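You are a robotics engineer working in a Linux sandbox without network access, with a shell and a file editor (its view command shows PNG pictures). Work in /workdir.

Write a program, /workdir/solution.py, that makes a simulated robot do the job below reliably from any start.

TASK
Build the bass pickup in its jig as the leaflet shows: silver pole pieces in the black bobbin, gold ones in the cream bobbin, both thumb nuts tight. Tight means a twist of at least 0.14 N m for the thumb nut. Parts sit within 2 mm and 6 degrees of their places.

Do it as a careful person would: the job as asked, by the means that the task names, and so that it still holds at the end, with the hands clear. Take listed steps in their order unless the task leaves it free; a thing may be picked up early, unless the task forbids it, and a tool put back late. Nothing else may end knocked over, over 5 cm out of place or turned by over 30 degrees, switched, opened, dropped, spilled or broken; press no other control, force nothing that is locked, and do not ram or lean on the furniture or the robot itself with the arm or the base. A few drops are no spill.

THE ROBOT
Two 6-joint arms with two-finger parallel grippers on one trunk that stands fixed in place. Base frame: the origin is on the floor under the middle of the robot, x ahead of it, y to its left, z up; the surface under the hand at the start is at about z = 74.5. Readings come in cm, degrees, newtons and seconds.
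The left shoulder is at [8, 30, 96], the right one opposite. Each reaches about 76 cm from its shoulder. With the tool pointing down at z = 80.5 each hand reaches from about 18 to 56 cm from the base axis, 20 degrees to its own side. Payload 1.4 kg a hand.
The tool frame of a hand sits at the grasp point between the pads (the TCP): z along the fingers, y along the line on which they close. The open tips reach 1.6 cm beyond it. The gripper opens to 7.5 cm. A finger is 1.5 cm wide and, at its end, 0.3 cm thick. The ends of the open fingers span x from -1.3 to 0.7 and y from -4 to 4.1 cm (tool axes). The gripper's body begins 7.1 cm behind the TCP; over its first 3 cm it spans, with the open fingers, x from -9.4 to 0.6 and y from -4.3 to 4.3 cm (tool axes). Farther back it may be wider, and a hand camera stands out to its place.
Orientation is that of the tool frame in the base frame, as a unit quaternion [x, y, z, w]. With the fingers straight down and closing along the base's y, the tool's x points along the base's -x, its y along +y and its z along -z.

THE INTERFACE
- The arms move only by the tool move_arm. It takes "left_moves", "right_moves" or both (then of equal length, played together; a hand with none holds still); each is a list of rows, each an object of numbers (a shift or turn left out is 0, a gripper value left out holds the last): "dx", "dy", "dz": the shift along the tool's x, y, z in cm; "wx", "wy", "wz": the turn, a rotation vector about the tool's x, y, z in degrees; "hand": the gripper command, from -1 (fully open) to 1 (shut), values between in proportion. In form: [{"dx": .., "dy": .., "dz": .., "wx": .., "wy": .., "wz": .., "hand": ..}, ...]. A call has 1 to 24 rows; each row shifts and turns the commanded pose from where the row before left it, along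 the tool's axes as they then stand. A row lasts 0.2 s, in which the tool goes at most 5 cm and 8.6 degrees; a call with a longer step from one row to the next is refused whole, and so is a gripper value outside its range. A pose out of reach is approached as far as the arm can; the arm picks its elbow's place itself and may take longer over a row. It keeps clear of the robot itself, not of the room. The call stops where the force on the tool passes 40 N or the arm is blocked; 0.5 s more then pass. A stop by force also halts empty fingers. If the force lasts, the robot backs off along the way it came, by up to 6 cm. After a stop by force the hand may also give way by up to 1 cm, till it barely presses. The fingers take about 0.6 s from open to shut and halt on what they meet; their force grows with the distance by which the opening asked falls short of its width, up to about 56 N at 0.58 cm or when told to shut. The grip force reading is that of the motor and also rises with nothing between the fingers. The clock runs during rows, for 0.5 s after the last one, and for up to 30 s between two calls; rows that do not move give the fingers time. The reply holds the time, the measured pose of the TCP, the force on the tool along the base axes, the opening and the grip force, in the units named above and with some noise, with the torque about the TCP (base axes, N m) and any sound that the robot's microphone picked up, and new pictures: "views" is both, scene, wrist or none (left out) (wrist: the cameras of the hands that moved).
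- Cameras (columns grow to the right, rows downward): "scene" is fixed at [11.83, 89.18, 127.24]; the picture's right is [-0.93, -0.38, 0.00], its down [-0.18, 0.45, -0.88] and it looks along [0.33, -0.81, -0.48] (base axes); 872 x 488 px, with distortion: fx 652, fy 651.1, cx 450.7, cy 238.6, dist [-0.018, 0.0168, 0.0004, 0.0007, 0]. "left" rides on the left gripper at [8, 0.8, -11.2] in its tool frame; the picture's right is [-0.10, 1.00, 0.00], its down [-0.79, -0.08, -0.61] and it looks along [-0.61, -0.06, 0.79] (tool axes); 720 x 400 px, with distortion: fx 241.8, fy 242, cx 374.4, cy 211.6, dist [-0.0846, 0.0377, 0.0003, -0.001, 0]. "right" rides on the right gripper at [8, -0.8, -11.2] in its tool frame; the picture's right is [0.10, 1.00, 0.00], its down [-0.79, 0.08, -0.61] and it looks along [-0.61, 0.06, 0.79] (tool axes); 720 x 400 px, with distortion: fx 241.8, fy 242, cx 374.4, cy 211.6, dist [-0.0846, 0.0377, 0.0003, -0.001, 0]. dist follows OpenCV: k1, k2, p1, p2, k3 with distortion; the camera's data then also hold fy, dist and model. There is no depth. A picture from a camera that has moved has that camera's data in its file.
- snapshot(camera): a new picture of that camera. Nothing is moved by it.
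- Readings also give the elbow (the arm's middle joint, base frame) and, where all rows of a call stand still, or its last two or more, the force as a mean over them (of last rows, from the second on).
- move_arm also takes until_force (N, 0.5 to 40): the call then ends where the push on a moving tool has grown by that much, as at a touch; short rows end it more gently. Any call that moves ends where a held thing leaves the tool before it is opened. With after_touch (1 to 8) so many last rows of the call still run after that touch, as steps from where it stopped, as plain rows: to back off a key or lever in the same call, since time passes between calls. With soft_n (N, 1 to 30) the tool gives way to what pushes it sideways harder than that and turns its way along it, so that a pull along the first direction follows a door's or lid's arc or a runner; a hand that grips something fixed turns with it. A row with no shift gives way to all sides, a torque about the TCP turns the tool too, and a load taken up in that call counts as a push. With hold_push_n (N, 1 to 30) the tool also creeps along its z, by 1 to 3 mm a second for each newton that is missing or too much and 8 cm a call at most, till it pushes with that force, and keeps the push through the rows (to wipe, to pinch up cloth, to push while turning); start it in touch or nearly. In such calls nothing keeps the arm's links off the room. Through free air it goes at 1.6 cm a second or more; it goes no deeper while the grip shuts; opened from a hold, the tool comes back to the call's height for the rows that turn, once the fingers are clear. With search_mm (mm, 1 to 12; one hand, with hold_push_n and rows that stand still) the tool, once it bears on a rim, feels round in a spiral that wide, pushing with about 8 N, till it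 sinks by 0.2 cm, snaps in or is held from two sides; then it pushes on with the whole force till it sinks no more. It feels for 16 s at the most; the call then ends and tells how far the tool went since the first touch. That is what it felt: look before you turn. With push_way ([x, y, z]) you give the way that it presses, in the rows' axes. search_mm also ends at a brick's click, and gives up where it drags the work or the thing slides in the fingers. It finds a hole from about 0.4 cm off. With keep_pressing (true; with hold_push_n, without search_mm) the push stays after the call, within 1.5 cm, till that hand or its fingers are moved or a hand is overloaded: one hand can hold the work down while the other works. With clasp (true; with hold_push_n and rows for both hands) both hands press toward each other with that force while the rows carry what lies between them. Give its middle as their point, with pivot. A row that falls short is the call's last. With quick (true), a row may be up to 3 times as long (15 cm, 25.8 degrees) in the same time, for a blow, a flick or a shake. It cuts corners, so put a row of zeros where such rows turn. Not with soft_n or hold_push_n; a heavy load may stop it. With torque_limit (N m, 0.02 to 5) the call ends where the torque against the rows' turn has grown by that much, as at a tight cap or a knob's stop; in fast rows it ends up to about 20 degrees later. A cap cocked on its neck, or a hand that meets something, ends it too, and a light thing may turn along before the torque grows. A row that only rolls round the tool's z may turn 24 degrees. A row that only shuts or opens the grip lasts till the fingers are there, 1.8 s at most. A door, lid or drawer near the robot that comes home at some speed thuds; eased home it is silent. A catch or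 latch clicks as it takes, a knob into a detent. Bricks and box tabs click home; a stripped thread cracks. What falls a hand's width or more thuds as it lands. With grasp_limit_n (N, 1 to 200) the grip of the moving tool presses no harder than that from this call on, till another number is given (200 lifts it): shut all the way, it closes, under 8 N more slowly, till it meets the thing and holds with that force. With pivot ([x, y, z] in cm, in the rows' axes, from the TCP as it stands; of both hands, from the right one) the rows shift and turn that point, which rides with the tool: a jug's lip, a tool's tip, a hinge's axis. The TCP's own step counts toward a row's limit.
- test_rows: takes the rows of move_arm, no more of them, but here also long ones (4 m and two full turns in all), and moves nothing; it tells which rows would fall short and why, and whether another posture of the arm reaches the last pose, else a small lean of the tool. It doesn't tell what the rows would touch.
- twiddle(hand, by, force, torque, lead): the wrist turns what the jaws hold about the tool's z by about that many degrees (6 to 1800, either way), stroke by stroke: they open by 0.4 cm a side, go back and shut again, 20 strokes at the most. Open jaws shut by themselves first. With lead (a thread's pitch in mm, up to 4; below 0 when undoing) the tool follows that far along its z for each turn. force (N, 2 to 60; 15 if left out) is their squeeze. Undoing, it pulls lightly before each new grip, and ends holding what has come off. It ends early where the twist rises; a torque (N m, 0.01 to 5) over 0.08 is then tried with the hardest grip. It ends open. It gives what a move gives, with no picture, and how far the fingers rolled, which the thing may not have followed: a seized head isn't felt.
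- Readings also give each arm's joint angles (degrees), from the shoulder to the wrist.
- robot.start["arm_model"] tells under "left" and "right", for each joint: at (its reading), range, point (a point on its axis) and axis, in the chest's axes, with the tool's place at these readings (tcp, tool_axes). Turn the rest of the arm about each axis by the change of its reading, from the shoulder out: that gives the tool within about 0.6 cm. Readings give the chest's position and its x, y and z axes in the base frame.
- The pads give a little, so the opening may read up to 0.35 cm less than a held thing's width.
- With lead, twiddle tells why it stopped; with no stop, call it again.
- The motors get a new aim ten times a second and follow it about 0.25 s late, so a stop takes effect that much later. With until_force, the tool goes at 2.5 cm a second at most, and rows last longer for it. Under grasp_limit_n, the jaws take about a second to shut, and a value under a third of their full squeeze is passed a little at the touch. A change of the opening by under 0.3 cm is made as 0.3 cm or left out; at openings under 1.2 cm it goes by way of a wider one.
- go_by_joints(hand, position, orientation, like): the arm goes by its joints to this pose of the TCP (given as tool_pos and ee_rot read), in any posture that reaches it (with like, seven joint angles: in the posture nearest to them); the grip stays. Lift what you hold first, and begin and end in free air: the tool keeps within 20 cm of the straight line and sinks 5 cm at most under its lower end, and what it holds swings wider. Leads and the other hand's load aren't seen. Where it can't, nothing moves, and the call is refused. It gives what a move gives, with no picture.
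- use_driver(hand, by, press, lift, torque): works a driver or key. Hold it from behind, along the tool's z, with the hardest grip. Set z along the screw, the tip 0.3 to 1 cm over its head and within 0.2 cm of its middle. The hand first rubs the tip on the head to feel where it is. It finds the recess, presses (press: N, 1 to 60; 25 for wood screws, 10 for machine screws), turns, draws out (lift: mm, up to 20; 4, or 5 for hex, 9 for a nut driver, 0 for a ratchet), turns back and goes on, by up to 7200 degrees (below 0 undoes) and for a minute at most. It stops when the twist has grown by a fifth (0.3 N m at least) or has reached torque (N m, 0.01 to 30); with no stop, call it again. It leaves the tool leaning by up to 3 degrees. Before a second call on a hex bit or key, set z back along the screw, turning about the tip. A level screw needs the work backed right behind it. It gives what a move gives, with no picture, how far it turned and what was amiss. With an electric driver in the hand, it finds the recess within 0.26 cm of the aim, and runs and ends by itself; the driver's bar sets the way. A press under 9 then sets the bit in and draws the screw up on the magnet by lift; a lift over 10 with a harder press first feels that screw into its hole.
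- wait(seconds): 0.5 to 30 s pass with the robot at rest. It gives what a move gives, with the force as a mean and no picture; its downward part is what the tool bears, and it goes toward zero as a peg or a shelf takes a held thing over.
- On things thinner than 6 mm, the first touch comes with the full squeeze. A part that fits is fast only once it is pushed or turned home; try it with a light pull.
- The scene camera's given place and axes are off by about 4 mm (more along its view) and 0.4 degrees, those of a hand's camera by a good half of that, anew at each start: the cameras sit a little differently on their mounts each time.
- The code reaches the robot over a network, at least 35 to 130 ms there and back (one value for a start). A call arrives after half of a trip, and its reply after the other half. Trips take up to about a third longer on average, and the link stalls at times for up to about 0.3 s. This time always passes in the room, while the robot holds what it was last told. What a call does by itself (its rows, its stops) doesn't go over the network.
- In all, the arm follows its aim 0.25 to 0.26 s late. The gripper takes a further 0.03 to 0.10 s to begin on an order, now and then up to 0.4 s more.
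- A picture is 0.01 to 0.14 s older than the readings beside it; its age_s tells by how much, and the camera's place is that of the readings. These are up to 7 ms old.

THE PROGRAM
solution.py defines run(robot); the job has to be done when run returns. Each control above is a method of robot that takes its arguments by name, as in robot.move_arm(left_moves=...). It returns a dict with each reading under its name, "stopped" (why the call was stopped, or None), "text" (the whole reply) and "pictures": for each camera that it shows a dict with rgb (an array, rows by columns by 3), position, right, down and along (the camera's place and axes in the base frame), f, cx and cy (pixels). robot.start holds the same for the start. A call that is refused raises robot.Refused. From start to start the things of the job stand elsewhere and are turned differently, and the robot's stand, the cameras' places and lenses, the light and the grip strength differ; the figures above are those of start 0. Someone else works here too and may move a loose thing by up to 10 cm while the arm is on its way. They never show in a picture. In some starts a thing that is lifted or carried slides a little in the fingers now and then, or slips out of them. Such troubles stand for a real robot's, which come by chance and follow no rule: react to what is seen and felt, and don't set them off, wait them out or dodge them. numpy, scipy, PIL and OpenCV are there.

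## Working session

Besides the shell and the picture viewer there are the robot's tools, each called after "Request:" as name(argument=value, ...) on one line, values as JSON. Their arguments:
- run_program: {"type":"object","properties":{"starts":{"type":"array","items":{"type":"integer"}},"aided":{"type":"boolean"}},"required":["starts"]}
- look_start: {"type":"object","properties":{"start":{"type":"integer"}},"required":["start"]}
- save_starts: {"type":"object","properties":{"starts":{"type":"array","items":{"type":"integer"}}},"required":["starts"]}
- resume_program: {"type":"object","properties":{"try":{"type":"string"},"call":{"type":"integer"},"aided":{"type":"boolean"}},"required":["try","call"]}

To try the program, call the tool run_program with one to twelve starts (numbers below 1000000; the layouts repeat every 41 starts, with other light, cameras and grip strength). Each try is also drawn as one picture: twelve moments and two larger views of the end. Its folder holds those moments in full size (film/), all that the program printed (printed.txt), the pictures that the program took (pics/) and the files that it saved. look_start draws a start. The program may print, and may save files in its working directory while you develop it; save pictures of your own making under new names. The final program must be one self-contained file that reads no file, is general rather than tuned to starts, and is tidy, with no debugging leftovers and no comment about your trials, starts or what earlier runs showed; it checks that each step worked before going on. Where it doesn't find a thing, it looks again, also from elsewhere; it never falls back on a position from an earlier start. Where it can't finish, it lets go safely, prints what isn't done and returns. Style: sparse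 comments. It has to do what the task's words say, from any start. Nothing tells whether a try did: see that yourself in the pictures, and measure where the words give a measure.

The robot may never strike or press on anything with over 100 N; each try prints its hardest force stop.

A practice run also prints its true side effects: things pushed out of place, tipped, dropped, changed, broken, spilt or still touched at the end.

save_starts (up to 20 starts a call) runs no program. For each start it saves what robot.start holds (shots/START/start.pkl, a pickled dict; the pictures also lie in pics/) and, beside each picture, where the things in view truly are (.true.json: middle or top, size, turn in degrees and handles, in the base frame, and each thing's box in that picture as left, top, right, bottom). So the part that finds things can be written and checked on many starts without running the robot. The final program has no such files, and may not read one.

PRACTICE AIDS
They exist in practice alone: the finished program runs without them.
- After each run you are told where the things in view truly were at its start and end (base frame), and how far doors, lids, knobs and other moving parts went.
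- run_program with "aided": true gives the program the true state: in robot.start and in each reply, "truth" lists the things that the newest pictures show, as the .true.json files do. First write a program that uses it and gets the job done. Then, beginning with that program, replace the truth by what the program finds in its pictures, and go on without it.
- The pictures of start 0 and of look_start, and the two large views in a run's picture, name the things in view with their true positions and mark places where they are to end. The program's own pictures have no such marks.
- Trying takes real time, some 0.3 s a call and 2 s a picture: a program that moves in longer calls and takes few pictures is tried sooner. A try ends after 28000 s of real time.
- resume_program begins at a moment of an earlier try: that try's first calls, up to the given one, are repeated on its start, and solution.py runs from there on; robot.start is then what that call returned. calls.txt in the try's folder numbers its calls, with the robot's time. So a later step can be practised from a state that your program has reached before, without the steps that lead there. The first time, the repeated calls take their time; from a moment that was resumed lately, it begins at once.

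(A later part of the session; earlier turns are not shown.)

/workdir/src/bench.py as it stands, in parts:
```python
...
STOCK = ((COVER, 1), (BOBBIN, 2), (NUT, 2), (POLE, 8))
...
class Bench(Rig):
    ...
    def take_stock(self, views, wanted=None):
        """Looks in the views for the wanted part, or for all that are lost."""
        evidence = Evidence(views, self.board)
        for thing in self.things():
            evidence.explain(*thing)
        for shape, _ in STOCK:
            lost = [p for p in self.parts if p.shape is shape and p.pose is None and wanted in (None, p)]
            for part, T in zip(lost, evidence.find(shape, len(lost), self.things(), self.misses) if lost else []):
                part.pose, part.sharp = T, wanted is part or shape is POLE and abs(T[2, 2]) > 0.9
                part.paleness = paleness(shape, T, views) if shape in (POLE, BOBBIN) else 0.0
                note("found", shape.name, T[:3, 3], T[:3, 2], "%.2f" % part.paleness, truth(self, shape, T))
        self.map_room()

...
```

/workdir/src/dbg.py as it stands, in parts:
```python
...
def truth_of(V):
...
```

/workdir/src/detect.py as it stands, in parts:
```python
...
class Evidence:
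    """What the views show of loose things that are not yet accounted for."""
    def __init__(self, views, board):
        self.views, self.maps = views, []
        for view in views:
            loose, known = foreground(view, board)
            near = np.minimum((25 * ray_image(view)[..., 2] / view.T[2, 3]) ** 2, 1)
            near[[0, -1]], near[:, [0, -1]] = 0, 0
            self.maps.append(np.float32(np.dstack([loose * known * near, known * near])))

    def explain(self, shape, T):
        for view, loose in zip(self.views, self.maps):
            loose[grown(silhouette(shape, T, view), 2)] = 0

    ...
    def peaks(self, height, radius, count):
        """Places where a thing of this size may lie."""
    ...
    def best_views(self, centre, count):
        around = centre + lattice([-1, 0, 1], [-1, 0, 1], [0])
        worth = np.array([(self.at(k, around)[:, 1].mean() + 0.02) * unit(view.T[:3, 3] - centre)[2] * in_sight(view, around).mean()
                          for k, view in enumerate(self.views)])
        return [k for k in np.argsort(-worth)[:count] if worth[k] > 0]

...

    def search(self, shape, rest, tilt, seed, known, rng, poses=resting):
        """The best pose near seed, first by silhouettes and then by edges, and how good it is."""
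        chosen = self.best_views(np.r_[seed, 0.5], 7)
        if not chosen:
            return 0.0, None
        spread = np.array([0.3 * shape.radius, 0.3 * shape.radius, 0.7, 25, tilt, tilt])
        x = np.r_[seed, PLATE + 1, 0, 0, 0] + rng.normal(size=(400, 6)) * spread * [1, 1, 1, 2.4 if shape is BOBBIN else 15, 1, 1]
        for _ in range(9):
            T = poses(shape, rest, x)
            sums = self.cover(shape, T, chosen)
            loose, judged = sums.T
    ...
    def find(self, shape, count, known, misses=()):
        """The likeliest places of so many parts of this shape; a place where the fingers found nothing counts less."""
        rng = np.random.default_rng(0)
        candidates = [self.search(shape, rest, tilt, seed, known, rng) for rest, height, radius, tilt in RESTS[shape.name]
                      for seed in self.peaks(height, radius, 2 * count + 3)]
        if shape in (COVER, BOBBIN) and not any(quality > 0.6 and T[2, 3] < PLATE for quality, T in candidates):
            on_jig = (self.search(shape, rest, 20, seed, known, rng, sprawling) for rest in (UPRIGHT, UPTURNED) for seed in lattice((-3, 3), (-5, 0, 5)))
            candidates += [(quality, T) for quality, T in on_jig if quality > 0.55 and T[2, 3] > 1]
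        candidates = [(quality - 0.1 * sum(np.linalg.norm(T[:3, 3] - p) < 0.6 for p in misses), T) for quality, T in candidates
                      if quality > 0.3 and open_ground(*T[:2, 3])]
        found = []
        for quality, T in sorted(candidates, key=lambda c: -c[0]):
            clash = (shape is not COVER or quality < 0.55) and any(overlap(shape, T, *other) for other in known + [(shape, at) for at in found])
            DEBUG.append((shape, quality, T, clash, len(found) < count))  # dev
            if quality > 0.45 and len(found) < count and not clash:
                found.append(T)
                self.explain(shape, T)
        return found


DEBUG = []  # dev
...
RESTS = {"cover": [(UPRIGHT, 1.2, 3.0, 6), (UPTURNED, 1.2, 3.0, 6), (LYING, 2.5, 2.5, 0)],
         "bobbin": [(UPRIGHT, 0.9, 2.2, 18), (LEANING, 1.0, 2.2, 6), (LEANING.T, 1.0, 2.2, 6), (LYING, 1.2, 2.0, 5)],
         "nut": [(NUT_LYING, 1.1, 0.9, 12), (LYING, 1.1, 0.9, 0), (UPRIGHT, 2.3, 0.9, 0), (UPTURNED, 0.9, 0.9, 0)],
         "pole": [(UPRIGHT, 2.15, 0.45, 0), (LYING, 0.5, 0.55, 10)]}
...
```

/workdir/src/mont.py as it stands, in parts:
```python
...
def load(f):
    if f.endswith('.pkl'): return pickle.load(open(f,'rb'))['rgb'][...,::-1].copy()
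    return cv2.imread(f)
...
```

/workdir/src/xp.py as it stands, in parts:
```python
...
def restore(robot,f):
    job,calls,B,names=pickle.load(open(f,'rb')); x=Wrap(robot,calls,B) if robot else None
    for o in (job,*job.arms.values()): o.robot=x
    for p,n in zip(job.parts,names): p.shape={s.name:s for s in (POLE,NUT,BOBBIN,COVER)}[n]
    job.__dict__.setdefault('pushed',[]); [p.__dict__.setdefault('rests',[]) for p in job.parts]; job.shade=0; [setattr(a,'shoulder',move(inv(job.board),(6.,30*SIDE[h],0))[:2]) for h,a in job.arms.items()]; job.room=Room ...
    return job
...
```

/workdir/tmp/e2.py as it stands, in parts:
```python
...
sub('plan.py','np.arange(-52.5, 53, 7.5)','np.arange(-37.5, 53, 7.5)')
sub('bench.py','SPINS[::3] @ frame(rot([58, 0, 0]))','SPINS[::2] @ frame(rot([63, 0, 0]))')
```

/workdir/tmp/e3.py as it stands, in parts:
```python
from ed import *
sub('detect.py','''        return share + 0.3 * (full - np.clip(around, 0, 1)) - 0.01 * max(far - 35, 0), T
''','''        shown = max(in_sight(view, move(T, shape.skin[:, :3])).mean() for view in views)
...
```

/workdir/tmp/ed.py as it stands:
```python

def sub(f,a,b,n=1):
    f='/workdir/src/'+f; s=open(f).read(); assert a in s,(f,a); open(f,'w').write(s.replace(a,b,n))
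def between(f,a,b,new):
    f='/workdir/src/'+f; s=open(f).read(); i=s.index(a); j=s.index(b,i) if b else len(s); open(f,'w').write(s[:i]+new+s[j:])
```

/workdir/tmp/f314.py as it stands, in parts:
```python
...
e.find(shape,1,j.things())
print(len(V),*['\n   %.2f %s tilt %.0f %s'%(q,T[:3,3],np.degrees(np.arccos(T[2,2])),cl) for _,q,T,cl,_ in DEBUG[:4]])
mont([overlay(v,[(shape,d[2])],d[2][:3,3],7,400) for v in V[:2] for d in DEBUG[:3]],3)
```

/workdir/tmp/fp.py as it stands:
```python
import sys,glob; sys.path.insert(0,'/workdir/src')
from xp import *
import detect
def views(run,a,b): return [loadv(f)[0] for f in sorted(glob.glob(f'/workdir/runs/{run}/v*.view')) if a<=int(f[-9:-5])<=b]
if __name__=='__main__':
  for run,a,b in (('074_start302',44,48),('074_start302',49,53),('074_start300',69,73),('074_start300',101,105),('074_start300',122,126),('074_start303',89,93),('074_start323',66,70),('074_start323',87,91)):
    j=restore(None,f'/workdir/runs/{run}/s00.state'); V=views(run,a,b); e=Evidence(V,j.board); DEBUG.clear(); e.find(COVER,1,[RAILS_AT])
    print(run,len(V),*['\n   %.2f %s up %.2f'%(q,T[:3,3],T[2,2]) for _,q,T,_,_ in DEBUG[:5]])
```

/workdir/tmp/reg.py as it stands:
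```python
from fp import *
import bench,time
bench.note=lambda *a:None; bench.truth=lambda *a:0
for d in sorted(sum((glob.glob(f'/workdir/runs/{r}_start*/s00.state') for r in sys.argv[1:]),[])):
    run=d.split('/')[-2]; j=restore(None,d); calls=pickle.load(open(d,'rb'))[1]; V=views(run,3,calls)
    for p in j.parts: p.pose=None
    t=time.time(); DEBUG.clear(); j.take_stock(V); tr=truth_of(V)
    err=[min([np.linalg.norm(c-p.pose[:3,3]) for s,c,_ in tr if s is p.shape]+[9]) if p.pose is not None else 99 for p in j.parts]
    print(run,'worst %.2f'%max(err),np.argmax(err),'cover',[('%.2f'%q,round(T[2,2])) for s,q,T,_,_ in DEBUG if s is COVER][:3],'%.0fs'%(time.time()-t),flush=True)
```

```bash
cd /workdir/tmp; for s in 237 238; do grep "^found" ../runs/071_start$s/log.txt | head -5 | cut -c1-120; done; cat > r2.py <<'E'
from fp import *
j=restore(None,f'/workdir/runs/071_start237/s00.state'); V=views('071_start237',3,pickle.load(open('/workdir/runs/071_start237/s00.state','rb'))[1]); e=Evidence(V,j.board); DEBUG.clear()
e.find(COVER,1,[RAILS_AT]); DEBUG.clear()
e.find(BOBBIN,2,[RAILS_AT])
print([(c,t) for s,c,t in truth_of(V) if s is BOBBIN],*['\n   %.2f %s tilt %.0f %s'%(q,T[:3,3],np.degrees(np.arccos(T[2,2])),cl) for _,q,T,cl,_ in DEBUG[:9]])
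E
python r2.py
```

```text
found cover [  4.9  -20.02   1.01] [0. 0. 1.] 0.00 TRUE[ 0.    0.02 -0.01] t0 y58 #47
found bobbin [-13.07  23.62   0.67] [0.05 0.   1.  ] -0.87 TRUE[ 0.07 -0.02 -0.07] t0 y0 #47
found bobbin [14.81 13.06  0.27] [-0.69  0.02  0.73] 0.46 TRUE[ 0.39  0.04 -0.57] t0 y2 #47
found nut [-18.29  -1.17   0.09] [ 0.02 -1.    0.  ] 0.00 TRUE[ 0.09 -0.03  0.11] t90 y-89 #47
found nut [-10.1  -33.36   0.13] [0.95 0.32 0.  ] 0.00 TRUE[-0.    0.06  0.07] t90 y-70 #47
found cover [12.38 -4.89  1.02] [0.01 0.   1.  ] 0.00 TRUE[ 0.02 -0.01 -0.02] t0 y-12 #41
found bobbin [-12.81   7.61   0.61] [ 0.   -0.01  1.  ] -0.60 TRUE[ 0.01 -0.01 -0.01] t0 y-66 #41
found bobbin [14.75 13.26  0.28] [ 0.52 -0.06  0.85] 0.74 TRUE[-0.05  0.04  0.02] t37 y-6 #41
found nut [-11.24   0.06   1.07] [0.05 1.   0.  ] 0.00 TRUE[-0.06  0.04  0.03] t90 y1 #41
found nut [-14.04  -2.59   0.42] [-0.82 -0.54 -0.18] 0.00 TRUE[-0.06 -0.01 -0.02] t101 y33 #41
[(array([-13. ,  23.6,   0.6]), 0), (array([15.2, 13.1, -0.3]), 0)] 
   0.68 [-13.07  23.62   0.67] tilt 3 False 
   0.66 [-13.05  23.62   0.66] tilt 1 True 
   0.55 [14.62 13.05  0.27] tilt 32 False 
   0.55 [15.26 13.13 -0.22] tilt 2 True 
   0.45 [-2.18 -2.63  3.31] tilt 91 True 
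   0.45 [-13.22  23.63   1.15] tilt 31 True 
   0.44 [15.2  13.12  0.12] tilt 91 True 
   0.39 [15.3  13.12  0.24] tilt 32 True 
   0.37 [-2.33 -2.71  3.43] tilt 32 False
```

```bash
cd /workdir/tmp; cat > r2.py <<'E'
from fp import *
import bench
bench.note=lambda *a:None; bench.truth=lambda *a:0
run='071_start238'
j=restore(None,f'/workdir/runs/{run}/s00.state'); V=views(run,3,pickle.load(open(f'/workdir/runs/{run}/s00.state','rb'))[1]); e=Evidence(V,j.board); DEBUG.clear()
for p in j.parts[:3]: e.explain(p.shape,p.pose)
for rest,h,r,t in RESTS['nut'][:1]:
    print(e.peaks(h,r,7).round(1).tolist())
    for s in range(8):
        q,T=e.search(NUT,rest,t,np.array([-14.2,-2.8]),[RAILS_AT],np.random.default_rng(s)); print('%.2f'%q,T[:3,3],T[:3,2])
e.find(NUT,2,[RAILS_AT])
print([(c,t) for s,c,t in truth_of(V) if s is NUT],*['\n   %.2f %s tilt %.0f %s'%(q,T[:3,3],np.degrees(np.arccos(T[2,2])),cl) for _,q,T,cl,_ in DEBUG[:9]])
E
python r2.py
```

```text
[[-11.2, 0.8], [-14.8, -2.8], [-11.0, -12.7], [-11.0, -16.0], [-10.6, 21.1], [-13.5, -32.0], [-12.8, 18.4]]
0.64 [-14.05  -2.6    0.4 ] [-0.82 -0.54 -0.18]
0.64 [-14.05  -2.61   0.4 ] [-0.82 -0.54 -0.18]
0.62 [-14.05  -2.61   0.4 ] [-0.82 -0.54 -0.18]
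0.61 [-14.04  -2.61   0.4 ] [-0.82 -0.54 -0.19]
0.63 [-14.05  -2.61   0.4 ] [-0.82 -0.54 -0.18]
0.64 [-14.05  -2.61   0.4 ] [-0.82 -0.54 -0.18]
0.65 [-14.05  -2.61   0.4 ] [-0.82 -0.54 -0.18]
0.64 [-14.05  -2.61   0.4 ] [-0.82 -0.54 -0.18]
[(array([-14.1,  -2.6,   0.4]), 101), (array([-11.3,   0.1,   1.1]), 90)] 
   0.77 [-11.24   0.06   1.07] tilt 90 False 
   0.75 [-11.23   0.07   1.05] tilt 88 True 
   0.43 [-14.14  -2.42   0.69] tilt 90 False 
   0.39 [-12.04   0.92   1.49] tilt 0 True 
   0.36 [-14.8   -2.96   0.6 ] tilt 180 False 
   0.35 [-11.93   0.26   1.49] tilt 180 True 
   0.33 [-13.9   -3.04   0.57] tilt 56 False 
   0.30 [-14.26  -3.17   0.63] tilt 0 False
```

```bash
cd /workdir/tmp; cat > e1.py <<'E'
from ed import *
sub('detect.py','''        self.views, self.maps = views, []
''','''        self.views, self.maps, self.chance = views, [], np.random.default_rng(0)
''')
sub('detect.py','''        rng = np.random.default_rng(0)
''','')
sub('detect.py','def search(self, shape, rest, tilt, seed, known, rng, poses=resting):','def search(self, shape, rest, tilt, seed, known, poses=resting):')
sub('detect.py','chosen = self.best_views(np.r_[seed, 0.5], 7)','chosen, rng = self.best_views(np.r_[seed, 0.5], 7), self.chance')
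sub('detect.py','seed, known, rng)','seed, known)')
sub('detect.py','seed, known, rng, sprawling)','seed, known, sprawling)')
sub('bench.py','for shape, _ in STOCK:','for shape, _ in STOCK * 2:')
E
python e1.py; sed -i 's/{r}_start\*/{r}*/' reg.py; python reg.py 071_start238 069_start19; cd ..; ./go 'import job; job.ATTEMPTS=7; job.QUICK=1; play(dropping(begin(robot),(0,1,4,8,10,11,12),0.5))'
```

```text
069_start191 worst 0.11 1 cover [('0.80', 1), ('0.59', -1), ('0.43', 0)] 43s
069_start193 worst 0.13 2 cover [('0.76', 1), ('0.75', 1), ('0.62', -1)] 46s
069_start197 worst 0.08 3 cover [('0.86', 1), ('0.62', -1), ('0.42', 0)] 44s
071_start238 worst 0.10 9 cover [('0.82', 1), ('0.64', -1), ('0.44', 0)] 44s
```

Request:
run_program(starts=[328,329,330,332,333,336,339,343], aided=true)

```text
start 328: the program ran to its end; ended at 1389 s after 978 calls; force stops 0; side effects: none; picture: runs/080_start328/film.png
truly, at the start (base frame, cm): wound bobbin middle [38.6, 30.0, 76.0], turned 79.0 degrees; pole piece middle [47.1, 21.5, 76.5], turned -180.0 degrees; pole piece middle [35.7, -21.8, 75.6], turned 71.0 degrees; pole piece middle [48.8, 47.9, 75.6], turned 6.0 degrees; pole piece middle [37.8, 20.1, 76.5], turned 158.0 degrees; wound bobbin middle [57.3, 14.7, 76.0], turned 99.0 degrees; pole piece middle [28.6, -11.8, 75.6], turned -88.0 degrees; pole piece middle [30.2, 2.8, 75.6], turned -21.0 degrees; pole piece middle [42.8, 3.8, 76.5], turned 109.0 degrees; pole piece middle [29.2, 14.9, 75.6], turned -11.0 degrees; bass pickup cover middle [60.7, -8.7, 76.4], turned -115.0 degrees; thumb nut middle [48.6, -15.4, 76.4], turned -23.0 degrees; thumb nut middle [46.4, -0.1, 76.5], turned 63.0 degrees; pickup baseplate middle [49.5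, 10.0, 78.2], turned -90.0 degrees; pickup kit board middle [49.5, 10.0, 76.1], turned -90.0 degrees
truly, at the end (base frame, cm): wound bobbin middle [48.3, 10.0, 78.3], turned 90.0 degrees; pole piece middle [48.2, 12.8, 78.8], turned 90.0 degrees; pole piece middle [48.2, 7.1, 78.8], turned 147.0 degrees; pole piece middle [48.2, 10.9, 78.8], turned -169.0 degrees; pole piece middle [48.2, 9.0, 78.8], turned 67.0 degrees; pole piece middle [50.6, 12.9, 78.8], turned -52.0 degrees; pole piece middle [50.6, 9.0, 78.8], turned 74.0 degrees; pole piece middle [50.7, 7.1, 78.8], turned 101.0 degrees; pole piece middle [50.7, 11.0, 78.8], turned 11.0 degrees; bass pickup cover middle [49.5, 10.0, 78.7], turned -90.0 degrees; thumb nut middle [49.5, 3.9, 79.9], turned -132.0 degrees; thumb nut middle [49.5, 16.1, 79.9], turned -85.0 degrees; yellow band t-shirt middle [51.2, 60.8, 78.0], its own corners (two of the hem, then the upper outer ends) [[55.4, 63.4, 74.6], [51.5, 59.7, 74.6], [39.9, 63.5, 74.6], [48.2, 64.4, 74.6]], the middle of its top edge [48.1, 62.9, 80.3], 16% lying open
truly, parts that move: piano eighth octave c key slides from 0 (shut) to 10 (open) mm: -0 at the start, -0 to -0 on the way, -0 at the end; piano seventh octave b key slides from 0 (shut) to 10 (open) mm: -0 at the start, -0 to -0 on the way, -0 at the end
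fitted 13 failures 8 calls 978

start 329: the program ran to its end; ended at 464 s after 281 calls; force stops 0; side effects: none; picture: runs/080_start329/film.png
truly, at the start (base frame, cm): wound bobbin middle [59.9, -2.1, 75.6], turned 50.0 degrees; pole piece middle [59.0, -28.6, 76.5], turned -74.0 degrees; pole piece middle [32.2, -31.1, 75.0], turned -140.0 degrees; pole piece middle [69.9, -6.4, 75.6], turned 68.0 degrees; pole piece middle [59.5, -11.2, 76.5], turned -99.0 degrees; wound bobbin middle [57.5, -40.0, 76.0], turned 93.0 degrees; pole piece middle [36.5, -33.4, 76.5], turned -150.0 degrees; pole piece middle [18.1, -32.4, 75.6], turned 107.0 degrees; pole piece middle [24.9, -31.0, 75.6], turned 69.0 degrees; pole piece middle [47.4, -25.6, 76.5], turned -22.0 degrees; bass pickup cover middle [46.5, -55.6, 76.4], turned 27.0 degrees; thumb nut middle [37.3, -46.5, 76.9], turned -135.0 degrees; thumb nut middle [40.9, -24.7, 76.5], turned 84.0 degrees; pickup baseplate middle [49.1, -35.0, 78.2], turned -135.0 degrees; pickup kit board middle [49.1, -35.0, 76.1], turned -135.0 degrees
truly, at the end (base frame, cm): wound bobbin middle [59.9, -2.1, 75.6], turned 50.0 degrees; pole piece middle [59.0, -28.6, 76.5], turned -74.0 degrees; pole piece middle [32.2, -31.1, 75.0], turned -140.0 degrees; pole piece middle [69.9, -6.4, 75.6], turned 68.0 degrees; pole piece middle [59.5, -11.3, 76.5], turned -99.0 degrees; wound bobbin middle [51.4, -34.6, 78.8], turned 45.0 degrees; pole piece middle [36.5, -33.4, 76.5], turned -150.0 degrees; pole piece middle [18.1, -32.4, 75.6], turned 107.0 degrees; pole piece middle [24.9, -31.0, 75.6], turned 69.0 degrees; pole piece middle [47.4, -25.6, 76.5], turned -22.0 degrees; bass pickup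 cover middle [46.5, -55.7, 76.4], turned 27.0 degrees; thumb nut middle [37.3, -46.5, 76.9], turned -135.0 degrees; thumb nut middle [41.1, -24.7, 76.5], turned -6.0 degrees; pickup baseplate middle [49.2, -35.0, 78.2], turned -135.0 degrees; pickup kit board middle [49.2, -35.0, 76.1], turned -135.0 degrees
truly, parts that move: piano eighth octave c key slides from 0 (shut) to 10 (open) mm: -0 at the start, -0 to -0 on the way, -0 at the end; piano seventh octave a key slides from 0 (shut) to 10 (open) mm: -0 at the start, -0 to -0 on the way, -0 at the end; piano seventh octave b key slides from 0 (shut) to 10 (open) mm: -0 at the start, -0 to -0 on the way, -0 at the end
fitted 0 failures 7 calls 281

start 330: the program ran to its end; ended at 1798 s after 1332 calls; force stops 0; side effects: none; picture: runs/080_start330/film.png
truly, at the start (base frame, cm): wound bobbin middle [55.7, 19.0, 76.0], turned -97.0 degrees; pole piece middle [35.0, 9.7, 75.6], turned 120.0 degrees; pole piece middle [49.4, -6.3, 76.5], turned 97.0 degrees; pole piece middle [43.4, 19.8, 76.5], turned 109.0 degrees; pole piece middle [53.1, 34.0, 75.6], turned -61.0 degrees; wound bobbin middle [63.6, 9.0, 76.0], turned -177.0 degrees; pole piece middle [47.8, -32.2, 75.0], turned 179.0 degrees; pole piece middle [41.2, -20.0, 76.5], turned -74.0 degrees; pole piece middle [42.8, -17.6, 76.5], turned -13.0 degrees; pole piece middle [44.3, 28.5, 76.5], turned -124.0 degrees; bass pickup cover middle [64.4, -14.8, 76.4], turned 75.0 degrees; thumb nut middle [45.2, 0.9, 76.5], turned -107.0 degrees; thumb nut middle [54.4, -30.3, 76.5], turned -131.0 degrees; pickup baseplate middle [54.5, 0.0, 78.2], turned -90.0 degrees; pickup kit board middle [54.5, 0.0, 76.1],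 turned -90.0 degrees
truly, at the end (base frame, cm): wound bobbin middle [53.3, -0.1, 78.3], turned -90.0 degrees; pole piece middle [53.3, 0.9, 78.8], turned 79.0 degrees; pole piece middle [53.3, -1.0, 78.8], turned 147.0 degrees; pole piece middle [53.3, -2.9, 78.8], turned -146.0 degrees; pole piece middle [53.3, 2.8, 78.8], turned -70.0 degrees; pole piece middle [55.7, 0.9, 78.8], turned 111.0 degrees; pole piece middle [55.7, -2.9, 78.8], turned 146.0 degrees; pole piece middle [55.7, -1.0, 78.8], turned -44.0 degrees; pole piece middle [55.6, 2.8, 78.8], turned -125.0 degrees; bass pickup cover middle [54.5, -0.1, 78.7], turned 90.0 degrees; thumb nut middle [54.5, -6.2, 79.9], turned 14.0 degrees; thumb nut middle [54.5, 6.0, 79.9], turned 140.0 degrees; yellow band t-shirt middle [56.2, 50.8, 78.0], its own corners (two of the hem, then the upper outer ends) [[60.4, 53.4, 74.6], [56.5, 49.7, 74.6], [44.9, 53.5, 74.6], [53.2, 54.4, 74.6]], the middle of its top edge [53.0, 52.9, 80.3], 16% lying open
truly, parts that move: piano eighth octave c key slides from 0 (shut) to 10 (open) mm: -0 at the start, -0 to -0 on the way, -0 at the end; piano seventh octave b key slides from 0 (shut) to 10 (open) mm: -0 at the start, -0 to -0 on the way, -0 at the end
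fitted 13 failures 10 calls 1332

start 332: the program ran to its end; ended at 1558 s after 1091 calls; force stops 0; side effects: none; picture: runs/080_start332/film.png
truly, at the start (base frame, cm): wound bobbin middle [36.9, 18.5, 75.1], turned 74.0 degrees; pole piece middle [50.1, 17.6, 76.5], turned 116.0 degrees; pole piece middle [50.0, -9.8, 76.5], turned -54.0 degrees; pole piece middle [50.9, 35.0, 76.5], turned 107.0 degrees; pole piece middle [48.5, 39.3, 75.6], turned -161.0 degrees; wound bobbin middle [74.9, 14.6, 75.1], turned -91.0 degrees; pole piece middle [47.6, -25.0, 76.5], turned 12.0 degrees; pole piece middle [49.8, -19.5, 76.5], turned 112.0 degrees; pole piece middle [47.3, -11.6, 76.5], turned 25.0 degrees; pole piece middle [56.4, 15.9, 76.5], turned -161.0 degrees; bass pickup cover middle [68.4, -10.0, 76.4], turned 172.0 degrees; thumb nut middle [43.7, 4.0, 75.6], turned -26.0 degrees; thumb nut middle [57.2, -15.4, 76.5], turned -52.0 degrees; pickup baseplate middle [59.5, 5.0, 78.2], turned -90.0 degrees; pickup kit board middle [59.5, 5.0, 76.1], turned -90.0 degrees
truly, at the end (base frame, cm): pole piece middle [58.3, 7.8, 78.8], turned -32.0 degrees; pole piece middle [58.3, 2.1, 78.8], turned -36.0 degrees; pole piece middle [58.3, 5.9, 78.8], turned 151.0 degrees; pole piece middle [58.3, 4.0, 78.8], turned 178.0 degrees; pole piece middle [60.6, 5.9, 78.8], turned 63.0 degrees; pole piece middle [60.6, 4.0, 78.8], turned 73.0 degrees; pole piece middle [60.6, 7.8, 78.8], turned 25.0 degrees; pole piece middle [60.6, 2.1, 78.8], turned -118.0 degrees; bass pickup cover middle [59.5, 5.0, 78.7], turned -90.0 degrees; thumb nut middle [59.5, -1.2, 79.9], turned 117.0 degrees; thumb nut middle [59.5, 11.0, 79.9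], turned 95.0 degrees
truly, parts that move: piano eighth octave c key slides from 0 (shut) to 10 (open) mm: -0 at the start, -0 to -0 on the way, -0 at the end; piano seventh octave b key slides from 0 (shut) to 10 (open) mm: -0 at the start, -0 to -0 on the way, -0 at the end
fitted 13 failures 9 calls 1091

start 333: the program ran to its end; ended at 1975 s after 1250 calls; force stops 0; side effects: none; picture: runs/080_start333/film.png
truly, at the start (base frame, cm): wound bobbin middle [40.6, 7.7, 76.0], turned 149.0 degrees; pole piece middle [51.7, 5.5, 76.5], turned -179.0 degrees; pole piece middle [40.1, -20.4, 75.6], turned 85.0 degrees; pole piece middle [34.8, 19.2, 75.6], turned 103.0 degrees; pole piece middle [42.1, 16.7, 76.5], turned 113.0 degrees; wound bobbin middle [64.8, 1.2, 76.0], turned 175.0 degrees; pole piece middle [41.5, -29.4, 76.5], turned -90.0 degrees; pole piece middle [43.9, -21.1, 76.5], turned -73.0 degrees; pole piece middle [42.0, -14.8, 76.5], turned -48.0 degrees; pole piece middle [42.2, 30.3, 75.6], turned 60.0 degrees; bass pickup cover middle [65.0, -20.7, 76.4], turned -119.0 degrees; thumb nut middle [38.8, -7.1, 75.6], turned -17.0 degrees; thumb nut middle [52.3, -29.9, 76.5], turned -77.0 degrees; pickup baseplate middle [54.5, -5.0, 78.2], turned -90.0 degrees; pickup kit board middle [54.5, -5.0, 76.1], turned -90.0 degrees
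truly, at the end (base frame, cm): wound bobbin middle [53.4, -5.1, 78.3], turned 90.0 degrees; pole piece middle [55.7, -4.1, 78.8], turned -163.0 degrees; pole piece middle [40.1, -20.4, 75.6], turned 85.0 degrees; pole piece middle [34.8, 19.2, 75.6], turned 103.0 degrees; pole piece middle [42.1, 16.7, 76.5], turned 113.0 degrees; wound bobbin middle [55.7, -5.0, 78.3], turned -90.0 degrees; pole piece middle [55.7, -7.9, 78.8], turned 130.0 degrees; pole piece middle [53.6, -10.8, 78.8], turned -54.0 degrees; pole piece middle [55.7, -6.0, 78.8], turned -78.0 degrees; pole piece middle [43.4, 7.5, 76.5], turned -176.0 degrees; bass pickup cover middle [65.0, -20.7, 76.4], turned -119.0 degrees; thumb nut middle [38.8, -7.1, 75.6], turned -17.0 degrees; thumb nut middle [52.1, -29.9, 76.5], turned -167.0 degrees; yellow band t-shirt middle [56.2, 45.8, 78.0], its own corners (two of the hem, then the upper outer ends) [[60.4, 48.4, 74.6], [56.5, 44.7, 74.6], [44.9, 48.5, 74.6], [53.2, 49.4, 74.6]], the middle of its top edge [53.0, 47.9, 80.3], 16% lying open
truly, parts that move: piano eighth octave c key slides from 0 (shut) to 10 (open) mm: -0 at the start, -0 to -0 on the way, -0 at the end; piano seventh octave b key slides from 0 (shut) to 10 (open) mm: -0 at the start, -0 to -0 on the way, -0 at the end; piano seventh octave a key slides from 0 (shut) to 10 (open) mm: -0 at the start, -0 to -0 on the way, -0 at the end; piano seventh octave g key slides from 0 (shut) to 10 (open) mm: -0 at the start, -0 to -0 on the way, -0 at the end
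fitted 5 failures 10 calls 1250

start 336: the program ran to its end; ended at 2762 s after 1863 calls; force stops 0; side effects: none; picture: runs/080_start336/film.png
truly, at the start (base frame, cm): wound bobbin middle [36.6, 36.3, 76.0], turned 155.0 degrees; pole piece middle [46.3, 25.4, 76.5], turned 81.0 degrees; pole piece middle [39.2, 7.7, 76.5], turned -17.0 degrees; pole piece middle [38.5, 28.6, 76.5], turned 32.0 degrees; pole piece middle [40.1, 41.4, 76.5], turned 112.0 degrees; wound bobbin middle [58.5, 16.9, 76.0], turned 75.0 degrees; pole piece middle [33.8, -3.8, 75.0], turned 92.0 degrees; pole piece middle [37.0, -5.8, 76.5], turned -1.0 degrees; pole piece middle [39.7, -4.0, 76.5], turned 123.0 degrees; pole piece middle [41.6, 26.0, 76.5], turned -90.0 degrees; bass pickup cover middle [53.5, -5.6, 76.4], turned 66.0 degrees; thumb nut middle [40.1, 17.1, 76.4], turned -177.0 degrees; thumb nut middle [48.8, -16.1, 76.0], turned -89.0 degrees; pickup baseplate middle [49.5, 15.0, 78.2], turned -90.0 degrees; pickup kit board middle [49.5, 15.0, 76.1], turned -90.0 degrees
truly, at the end (base frame, cm): wound bobbin middle [48.3, 15.0, 78.3], turned 90.0 degrees; pole piece middle [48.3, 15.9, 78.8], turned 93.0 degrees; pole piece middle [50.6, 14.9, 79.5], turned -79.0 degrees; pole piece middle [48.3, 14.0, 78.8], turned 75.0 degrees; pole piece middle [48.3, 12.1, 78.8], turned -170.0 degrees; wound bobbin middle [50.6, 14.9, 78.3], turned 90.0 degrees; pole piece middle [50.6, 17.7, 78.8], turned 146.0 degrees; pole piece middle [50.6, 14.0, 78.8], turned -114.0 degrees; pole piece middle [50.6, 15.9, 78.8], turned -33.0 degrees; pole piece middle [50.6, 12.1, 78.8], turned 106.0 degrees; bass pickup cover middle [53.5, -5.6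, 76.4], turned 66.0 degrees; thumb nut middle [40.1, 17.1, 76.4], turned -177.0 degrees; thumb nut middle [48.8, -16.1, 76.0], turned -90.0 degrees; yellow band t-shirt middle [51.2, 65.8, 78.0], its own corners (two of the hem, then the upper outer ends) [[55.4, 68.4, 74.6], [51.5, 64.7, 74.6], [39.9, 68.5, 74.6], [48.2, 69.4, 74.6]], the middle of its top edge [48.1, 67.9, 80.3], 16% lying open; pickup baseplate middle [49.5, 14.9, 78.2], turned -90.0 degrees
truly, parts that move: piano eighth octave c key slides from 0 (shut) to 10 (open) mm: -0 at the start, -0 to -0 on the way, -0 at the end; piano seventh octave b key slides from 0 (shut) to 10 (open) mm: -0 at the start, -0 to -0 on the way, -0 at the end; piano seventh octave a key slides from 0 (shut) to 10 (open) mm: -0 at the start, -0 to -0 on the way, -0 at the end; piano seventh octave a sharp key slides from 0 (shut) to 10 (open) mm: -0 at the start, -0 to -0 on the way, -0 at the end
fitted 9 failures 10 calls 1863

start 339: the program ran to its end; ended at 1199 s after 816 calls; force stops 0; side effects: none; picture: runs/080_start339/film.png
truly, at the start (base frame, cm): wound bobbin middle [38.3, 43.0, 76.0], turned 69.0 degrees; pole piece middle [45.5, 26.4, 76.5], turned 130.0 degrees; pole piece middle [36.7, -7.1, 76.5], turned 39.0 degrees; pole piece middle [42.2, 22.5, 76.5], turned 9.0 degrees; pole piece middle [40.0, 30.2, 76.5], turned -38.0 degrees; wound bobbin middle [58.5, 18.2, 76.0], turned 156.0 degrees; pole piece middle [40.4, -6.3, 76.5], turned 34.0 degrees; pole piece middle [30.7, 4.6, 75.6], turned -39.0 degrees; pole piece middle [41.0, -2.7, 76.5], turned -121.0 degrees; pole piece middle [33.0, 19.2, 75.6], turned 32.0 degrees; bass pickup cover middle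 [59.5, -0.8, 76.4], turned -14.0 degrees; thumb nut middle [47.4, 3.1, 76.5], turned 68.0 degrees; thumb nut middle [29.9, 14.2, 75.5], turned -27.0 degrees; pickup baseplate middle [49.5, 15.0, 78.2], turned -90.0 degrees; pickup kit board middle [49.5, 15.0, 76.1], turned -90.0 degrees; yellow band t-shirt middle [51.2, 65.8, 78.0], its own corners (two of the hem, then the upper outer ends) [[55.4, 68.4, 74.6], [51.5, 64.7, 74.6], [39.9, 68.5, 74.6], [48.2, 69.4, 74.6]], the middle of its top edge [48.1, 67.9, 80.3], 16% lying open
truly, at the end (base frame, cm): wound bobbin middle [48.3, 15.0, 78.3], turned 90.0 degrees; pole piece middle [48.3, 14.0, 78.8], turned -64.0 degrees; pole piece middle [48.3, 16.0, 78.8], turned 99.0 degrees; pole piece middle [48.3, 17.8, 78.8], turned -39.0 degrees; pole piece middle [48.3, 12.1, 78.8], turned -146.0 degrees; pole piece middle [50.6, 15.9, 78.8], turned -118.0 degrees; pole piece middle [50.6, 14.1, 78.8], turned 169.0 degrees; pole piece middle [50.6, 17.8, 78.8], turned 109.0 degrees; pole piece middle [50.7, 12.1, 78.8], turned 122.0 degrees; bass pickup cover middle [49.5, 15.0, 78.7], turned -89.0 degrees; thumb nut middle [49.5, 21.1, 79.9], turned 95.0 degrees; thumb nut middle [49.5, 8.9, 79.9], turned -122.0 degrees; yellow band t-shirt middle [51.2, 65.8, 78.0], its own corners (two of the hem, then the upper outer ends) [[55.4, 68.4, 74.6], [51.5, 64.7, 74.6], [39.9, 68.5, 74.6], [48.2, 69.4, 74.6]], the middle of its top edge [48.1, 67.9, 80.3], 16% lying open
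truly, parts that move: piano eighth octave c key slides from 0 (shut) to 10 (open) mm: -0 at the start, -0 to -0 on the way, -0 at the end
fitted 13 failures 10 calls 816

start 343: the program ran to its end; ended at 1745 s after 1247 calls; force stops 0; side effects: none; picture: runs/080_start343/film.png
truly, at the start (base frame, cm): wound bobbin middle [47.7, 34.8, 75.6], turned 134.0 degrees; pole piece middle [38.3, 7.9, 75.6], turned -97.0 degrees; pole piece middle [50.8, -25.2, 76.5], turned 144.0 degrees; pole piece middle [45.4, 22.5, 75.6], turned -5.0 degrees; pole piece middle [49.2, 12.9, 76.5], turned -48.0 degrees; wound bobbin middle [65.4, 11.6, 76.0], turned 164.0 degrees; pole piece middle [46.3, -33.2, 75.0], turned 2.0 degrees; pole piece middle [46.6, -25.7, 76.5], turned 76.0 degrees; pole piece middle [49.9, -16.6, 76.5], turned -25.0 degrees; pole piece middle [56.8, 34.8, 75.6], turned -52.0 degrees; bass pickup cover middle [68.4, -9.1, 76.4], turned -71.0 degrees; thumb nut middle [46.9, -2.7, 76.5], turned -161.0 degrees; thumb nut middle [48.8, -35.6, 75.5], turned 107.0 degrees; pickup baseplate middle [59.5, 0.0, 78.2], turned -90.0 degrees; pickup kit board middle [59.5, 0.0, 76.1], turned -90.0 degrees
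truly, at the end (base frame, cm): pole piece middle [58.3, 0.9, 78.8], turned 173.0 degrees; pole piece middle [58.3, -2.9, 78.8], turned 81.0 degrees; pole piece middle [58.3, 2.8, 78.8], turned 141.0 degrees; pole piece middle [58.3, -1.0, 78.8], turned -33.0 degrees; pole piece middle [60.6, -2.9, 78.8], turned -63.0 degrees; pole piece middle [60.7, -1.0, 78.8], turned 177.0 degrees; pole piece middle [60.6, 2.8, 78.8], turned -57.0 degrees; pole piece middle [60.6, 0.9, 78.8], turned -150.0 degrees; bass pickup cover middle [59.4, 0.0, 78.7], turned -90.0 degrees; thumb nut middle [59.5, -6.1, 79.9], turned 58.0 degrees; thumb nut middle [59.5, 6.1, 79.9], turned 180.0 degrees; yellow band t-shirt middle [61.2, 50.8, 78.0], its own corners (two of the hem, then the upper outer ends) [[65.4, 53.5, 74.6], [61.4, 49.8, 74.6], [49.9, 53.5, 74.6], [58.2, 54.4, 74.6]], the middle of its top edge [58.0, 52.9, 80.3], 16% lying open
truly, parts that move: piano eighth octave c key slides from 0 (shut) to 10 (open) mm: -0 at the start, -0 to -0 on the way, -0 at the end; piano seventh octave a sharp key slides from 0 (shut) to 10 (open) mm: -0 at the start, -0 to -0 on the way, -0 at the end; piano seventh octave b key slides from 0 (shut) to 10 (open) mm: -0 at the start, -0 to -0 on the way, -0 at the end; piano seventh octave a key slides from 0 (shut) to 10 (open) mm: -0 at the start, -0 to -0 on the way, -0 at the end; piano seventh octave g key slides from 0 (shut) to 10 (open) mm: -0 at the start, -0 to -0 on the way, -0 at the end; piano seventh octave f key slides from 0 (shut) to 10 (open) mm: -0 at the start, -0 to -0 on the way, -0 at the end
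fitted 13 failures 14 calls 1247
```

```bash
cd /workdir; for d in runs/080_start*; do echo "== $d $(grep -c DROP $d/log.txt) drops; $(grep '<<<' $d/log.txt | tail -1)"; grep "Trying" $d/log.txt | grep -v dropped | sort | uniq -c | cut -c1-100; done
```

```text
== runs/080_start328 7 drops; <<< thumb nut 2 True call 977 t 1386 cpu 179 07:14
      1 Trying again: the cover is not down in its place
== runs/080_start329 1 drops; <<< cream bobbin False call 280 t 461 cpu 147 06:55
      1 Trying again: stopped in row 3 (right hand): the held thing left the tool; the commanded pos
      3 Trying again: the bobbin is not down in its place
      1 Trying again: the bobbin is not where it was
      1 Trying again: the bobbin was missed by the fingers
== runs/080_start330 7 drops; <<< thumb nut 2 True call 1331 t 1794 cpu 243 07:24
      1 Trying again: the bobbin is not down in its place
      1 Trying again: the bobbin is not where it was put
      1 Trying again: the nut will not go on
== runs/080_start332 7 drops; <<< thumb nut 2 True call 1090 t 1554 cpu 224 07:16
      1 Trying again: the bobbin cannot be reached
      1 Trying again: the bobbin was missed by the fingers
== runs/080_start333 3 drops; <<< gold pole 4 False call 1249 t 1967 cpu 333 07:22
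      5 Trying again: a pole is lost
      3 Trying again: no pole is to be found
      1 Trying again: the pole is not where it was
      1 Trying again: the pole is of the other colour
== runs/080_start336 4 drops; <<< silver pole 4 False call 1862 t 2758 cpu 450 07:36
      2 Trying again: a pole is lost
      5 Trying again: no pole is to be found
      1 Trying again: the bobbin is not down in its place
      1 Trying again: the bobbin is not where it was
      2 Trying again: the pole is not where it was
== runs/080_start339 7 drops; <<< thumb nut 2 True call 815 t 1196 cpu 148 07:08
      3 Trying again: the pole is not where it was
== runs/080_start343 7 drops; <<< thumb nut 2 True call 1246 t 1741 cpu 262 07:21
      1 Trying again: a pole is lost
      4 Trying again: the bobbin is not down in its place
      1 Trying again: the bobbin is not where it was
      1 Trying again: the pole is not where it was
```

```bash
cd /workdir; grep "DROP\|Trying\|<<<\|found bob\|rough\|route\|push\|in jig\|stir\|closed\|in hand\|held" runs/080_start329/log.txt | cut -c1-175 | sed -n 3,70p
```

```text
found bobbin [9.42 2.43 0.63] [-0.02 -0.02  1.  ] 0.28 TRUE[ 0.06 -0.02 -0.03] t0 y48 #54
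route bobbin [9.42 2.43 0.63] right cost 0.2 direct 0.2 start 0.1 to [0.88 0.5  4.06] [ 0.17 -0.05  0.98] G [  0. -30.   0.] [-0.47  0.    1.96]
  closed 4.6 4.7
  in hand [0.51 0.01 1.89] [-0.5  -0.   -0.87]
DROP bobbin row 9 of 10 [0.99 0.27 6.04] TRUE[ 0.5   0.09 -2.74] t0 y4 #68
Trying again: dropped
found bobbin [-3.5   3.57  2.95] [-0.97  0.    0.24] 0.53 TRUE[ 4.98 -3.22  0.35] t0 y4 #87
route bobbin [-3.5   3.57  2.95] right cost 3.5 direct 3.8 start 1.6 to [-25.33  15.32   0.34] [-0.35  0.61  0.71] G [-73.  64. -64.] [ 1.77 -1.66  0.  ]
  closed 0.0 1.3
Trying again: the bobbin was missed by the fingers
found bobbin [-3.44  1.75  2.6 ] [-0.16 -0.1   0.98] 0.12 TRUE[ 4.92 -1.4   0.7 ] t0 y4 #110
route bobbin [-3.44  1.75  2.6 ] right cost 1.0 direct 1.0 start 1.0 to [0.92 0.49 4.06] [ 0.17 -0.05  0.98] G [  0. -20.   0.] [-0.3   0.    2.07]
Trying again: the bobbin is not where it was
found bobbin [-0.66 -6.74  3.01] [0.27 0.41 0.87] -0.21 TRUE[2.15 7.09 0.29] t0 y4 #129
found bobbin [1.34 2.22 3.37] [-0.03 -0.01 -1.  ] 0.30 TRUE[ 0.14 -1.87 -0.07] t0 y4 #137
route bobbin [1.34 2.22 3.37] right cost 0.7 direct 0.7 start 0.7 to [0.92 0.49 4.06] [ 0.17 -0.05  0.98] G [  0. -30.   0.] [-0.47  0.    1.96]
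  closed 4.75 4.7
  in hand [ 0.48 -0.05  1.88] [ 0.49 -0.    0.87]
  held bobbin shares [0.56 0.55 0.56] [-0.02 -0.89 -0.08 -0.    0.   -0.  ] 314 TRUE[ 0.01 -1.86 -0.15] t11 y0 #149
  held bobbin shares [0.55 0.55 0.54] [-0.05  0.02  0.12 -0.   -0.   -0.  ] 307 TRUE[ 0.08 -1.88 -0.09] t11 y0 #151
  stir [0.5  4.04 0.1  0.13 0.14 0.49] TRUE[ 0.05 -1.54  0.45] t5 y1 #154
  in jig [-1.47  3.4   0.46 -0.06  0.35  0.24] [0.18 0.49 0.4  0.35 0.32 0.49] TRUE[ 0.11 -1.89  0.01] t3 y0 #160
  in jig [-2.08  3.26  0.18 -0.04  0.35  0.2 ] [0.17 0.5  0.47 0.41 0.38 0.49] TRUE[ 0.09 -1.89  0.05] t3 y0 #166
Trying again: the bobbin is not down in its place
route bobbin [1.19 0.33 3.15] right cost 0.4 direct 0.4 start 0.4 to [0.92 0.47 4.06] [ 0.17 -0.05  0.98] G [  0. -20.   0.] [-0.3   0.    2.07]
  closed 4.75 4.7
  in hand [ 0.31 -0.07  2.07] [-0.33  0.   -0.94]
!! stopped stopped in row 3 (right hand): the held thing left the tool; the commanded pose is now the measured one 184
Trying again: stopped in row 3 (right hand): the held thing left the tool; the commanded pose is now the measured one
found bobbin [ 1.18 -3.38  3.32] [-0.01 -0.05 -1.  ] 0.31 TRUE[ 0.02  1.9  -0.12] t3 y0 #212
route bobbin [ 1.18 -3.38  3.32] right cost 0.3 direct 0.3 start 0.3 to [0.91 0.46 4.06] [ 0.17 -0.05  0.98] G [  0. -25.   0.] [-0.39  0.    2.01]
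  closed 4.75 4.7
  in hand [0.43 0.08 1.91] [0.42 0.   0.91]
  held bobbin shares [0.57 0.57 0.56] [ 0.08 -0.54 -0.08 -0.   -0.   -0.  ] 344 TRUE[0.07 2.   0.06] t10 y0 #224
  held bobbin shares [0.58 0.58 0.57] [-0.01 -0.18  0.11  0.   -0.    0.  ] 321 TRUE[ 0.06  1.89 -0.02] t11 y-1 #226
  stir [ 0.26  4.93 -0.25  0.   -0.31  0.51] TRUE[0.06 1.61 0.45] t6 y-1 #229
  in jig [ 1.22  4.12 -0.46 -0.08 -0.39  0.22] [0.2  0.51 0.45 0.35 0.49 0.32] TRUE[0.15 2.   0.03] t3 y0 #235
  in jig [ 2.07  3.68 -0.13 -0.06 -0.38  0.19] [0.18 0.52 0.48 0.42 0.49 0.31] TRUE[0.12 1.99 0.06] t3 y0 #241
Trying again: the bobbin is not down in its place
route bobbin [ 1.15 -0.43  3.14] right cost 0.3 direct 0.3 start 0.3 to [0.88 0.48 4.06] [ 0.17 -0.05  0.98] G [  0. -30.   0.] [-0.47  0.    1.96]
  closed 4.75 4.7
  in hand [0.56 0.09 1.92] [-0.5  -0.   -0.87]
  held bobbin shares [0.55 0.55 0.55] [-0.08 -3.69  0.04  0.01 -0.    0.  ] 323 TRUE[0.02 1.95 0.03] t8 y1 #263
  held bobbin shares [0.55 0.55 0.55] [-0.03 -0.12 -0.03 -0.    0.   -0.  ] 308 TRUE[0.08 1.92 0.09] t11 y1 #265
  stir [ 0.32  4.38 -0.82  0.23 -0.1   0.43] TRUE[0.23 1.87 0.55] t16 y0 #268
  in jig [ 1.39  9.62 -1.24  0.07 -0.04  0.33] [0.14 0.5  0.48 0.26 0.34 0.24] TRUE[0.09 1.98 0.12] t10 y0 #274
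  in jig [ 1.81 10.52 -1.09  0.06 -0.05  0.37] [0.14 0.51 0.49 0.27 0.35 0.24] TRUE[0.1  1.98 0.08] t10 y0 #280
Trying again: the bobbin is not down in its place
<<< cream bobbin False call 280 t 461 cpu 147 06:55
```

```bash
cd /workdir; for s in 333 336; do grep "DROP\|Trying\|<<<\|found\|rough\|push" runs/080_start$s/log.txt | cut -c1-135 | sed -n '/DROP pole/,$p' | head -28; echo; done
```

```text
DROP pole row 10 of 14 [ 0.36 -2.63  8.85] TRUE[ 0.84 -0.27 -5.45] t0 y40 #365
Trying again: dropped
found pole [16.91 -4.32 -0.44] [ 0.02  1.   -0.  ] 0.41 TRUE[-15.71   1.42   3.84] t0 y40 #384
found pole [ 14.98 -23.36  -0.45] [0.97 0.24 0.  ] -0.09 TRUE[-15.88  17.56   3.85] t0 y36 #389
Trying again: the pole is not where it was
Trying again: a pole is lost
found pole [-7.85 26.93  0.48] [-0.01 -1.    0.  ] 0.01 TRUE[-4.55 -5.23  0.62] t0 y23 #485
<<< gold pole 3 True call 520 t 772 cpu 128 07:01
found pole [13.24 26.16  0.45] [ 0.06 -1.   -0.01] 0.51 TRUE[-25.64  -4.46   0.65] t0 y23 #526
Trying again: a pole is lost
found pole [-7.84 26.95  0.47] [-0.01  1.    0.01] 0.02 TRUE[-4.56 -5.25  0.63] t0 y23 #748
Trying again: no pole is to be found
found pole [13.2  25.53  0.46] [ 0.01 -1.   -0.  ] 0.57 TRUE[-25.6   -3.83   0.64] t0 y23 #762
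Trying again: a pole is lost
found pole [-7.86 26.87  0.49] [ 0.01  1.   -0.01] 0.01 TRUE[-4.54 -5.17  0.61] t0 y23 #982
Trying again: no pole is to be found
found pole [  1.35 -10.03   1.1 ] [-0. -0.  1.] 0.77 TRUE[-2.25  4.23  2.3 ] t0 y36 #996
Trying again: a pole is lost
found pole [-7.85 26.76  0.48] [ 0.  1. -0.] -0.02 TRUE[-4.55 -5.06  0.62] t0 y23 #1213
Trying again: no pole is to be found
found pole [ 1.67 -9.46  1.09] [-0.  0.  1.] -0.96 TRUE[-2.57  3.66  2.31] t0 y36 #1235
Trying again: a pole is lost
<<< gold pole 4 False call 1249 t 1967 cpu 333 07:22

DROP pole row 21 of 31 [-5.32 -4.21  6.06] TRUE[-0.38 -0.69 -4.96] t0 y8 #390
Trying again: dropped
found pole [-5.71 -4.88  1.09] [-0.  0.  1.] -0.89 TRUE[ 0.01 -0.02  0.01] t0 y8 #405
<<< gold pole 3 True call 503 t 718 cpu 118 07:00
found pole [-8.13 -3.49  0.45] [ 0.47 -0.88 -0.  ] -0.80 TRUE[ 0.03 -0.01  0.05] t90 y-60 #507
found pole [-8.16 -3.43  0.44] [-0.51  0.86  0.  ] -0.84 TRUE[ 0.06 -0.07  0.06] t90 y-60 #511
<<< gold pole 4 True call 544 t 787 cpu 127 07:02
<<< silver pole 1 True call 584 t 836 cpu 129 07:02
<<< silver pole 2 True call 619 t 873 cpu 131 07:03
DROP pole row 22 of 24 [-1.25  0.75  8.12] TRUE[ 2.35 -0.85 -4.02] t90 y11 #630
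Trying again: dropped
found pole [-5.85 10.92  0.85] [ 1.   -0.04  0.06] 0.28 TRUE[ 2.65 -0.52  0.25] t0 y-9 #650
Trying again: a pole is lost
<<< silver pole 3 True call 706 t 999 cpu 144 07:06
found pole [ 4.78 -4.28  0.44] [-0.02  1.    0.  ] 0.07 TRUE[-3.68  1.38  2.96] t0 y16 #772
Trying again: a pole is lost
Trying again: no pole is to be found
Trying again: no pole is to be found
Trying again: no pole is to be found
Trying again: no pole is to be found
found pole [ 4.79 -0.69  0.44] [ 0.01  1.   -0.  ] 0.05 TRUE[-3.69 -0.31  2.96] t0 y-24 #1842
Trying again: no pole is to be found
found pole [ 4.96 -4.36  0.45] [ 0.08 -1.    0.  ] 0.51 TRUE[-3.86  1.46  2.95] t0 y16 #1857
rough pole [ 4.96 -4.36  0.45] left 5.5 [-21.48  69.13  42.23  56.15   4.39  25.95] 2.2 [-0.65  1.35 -0.  ]
Trying again: the pole is not where it was
<<< silver pole 4 False call 1862 t 2758 cpu 450 07:36
```

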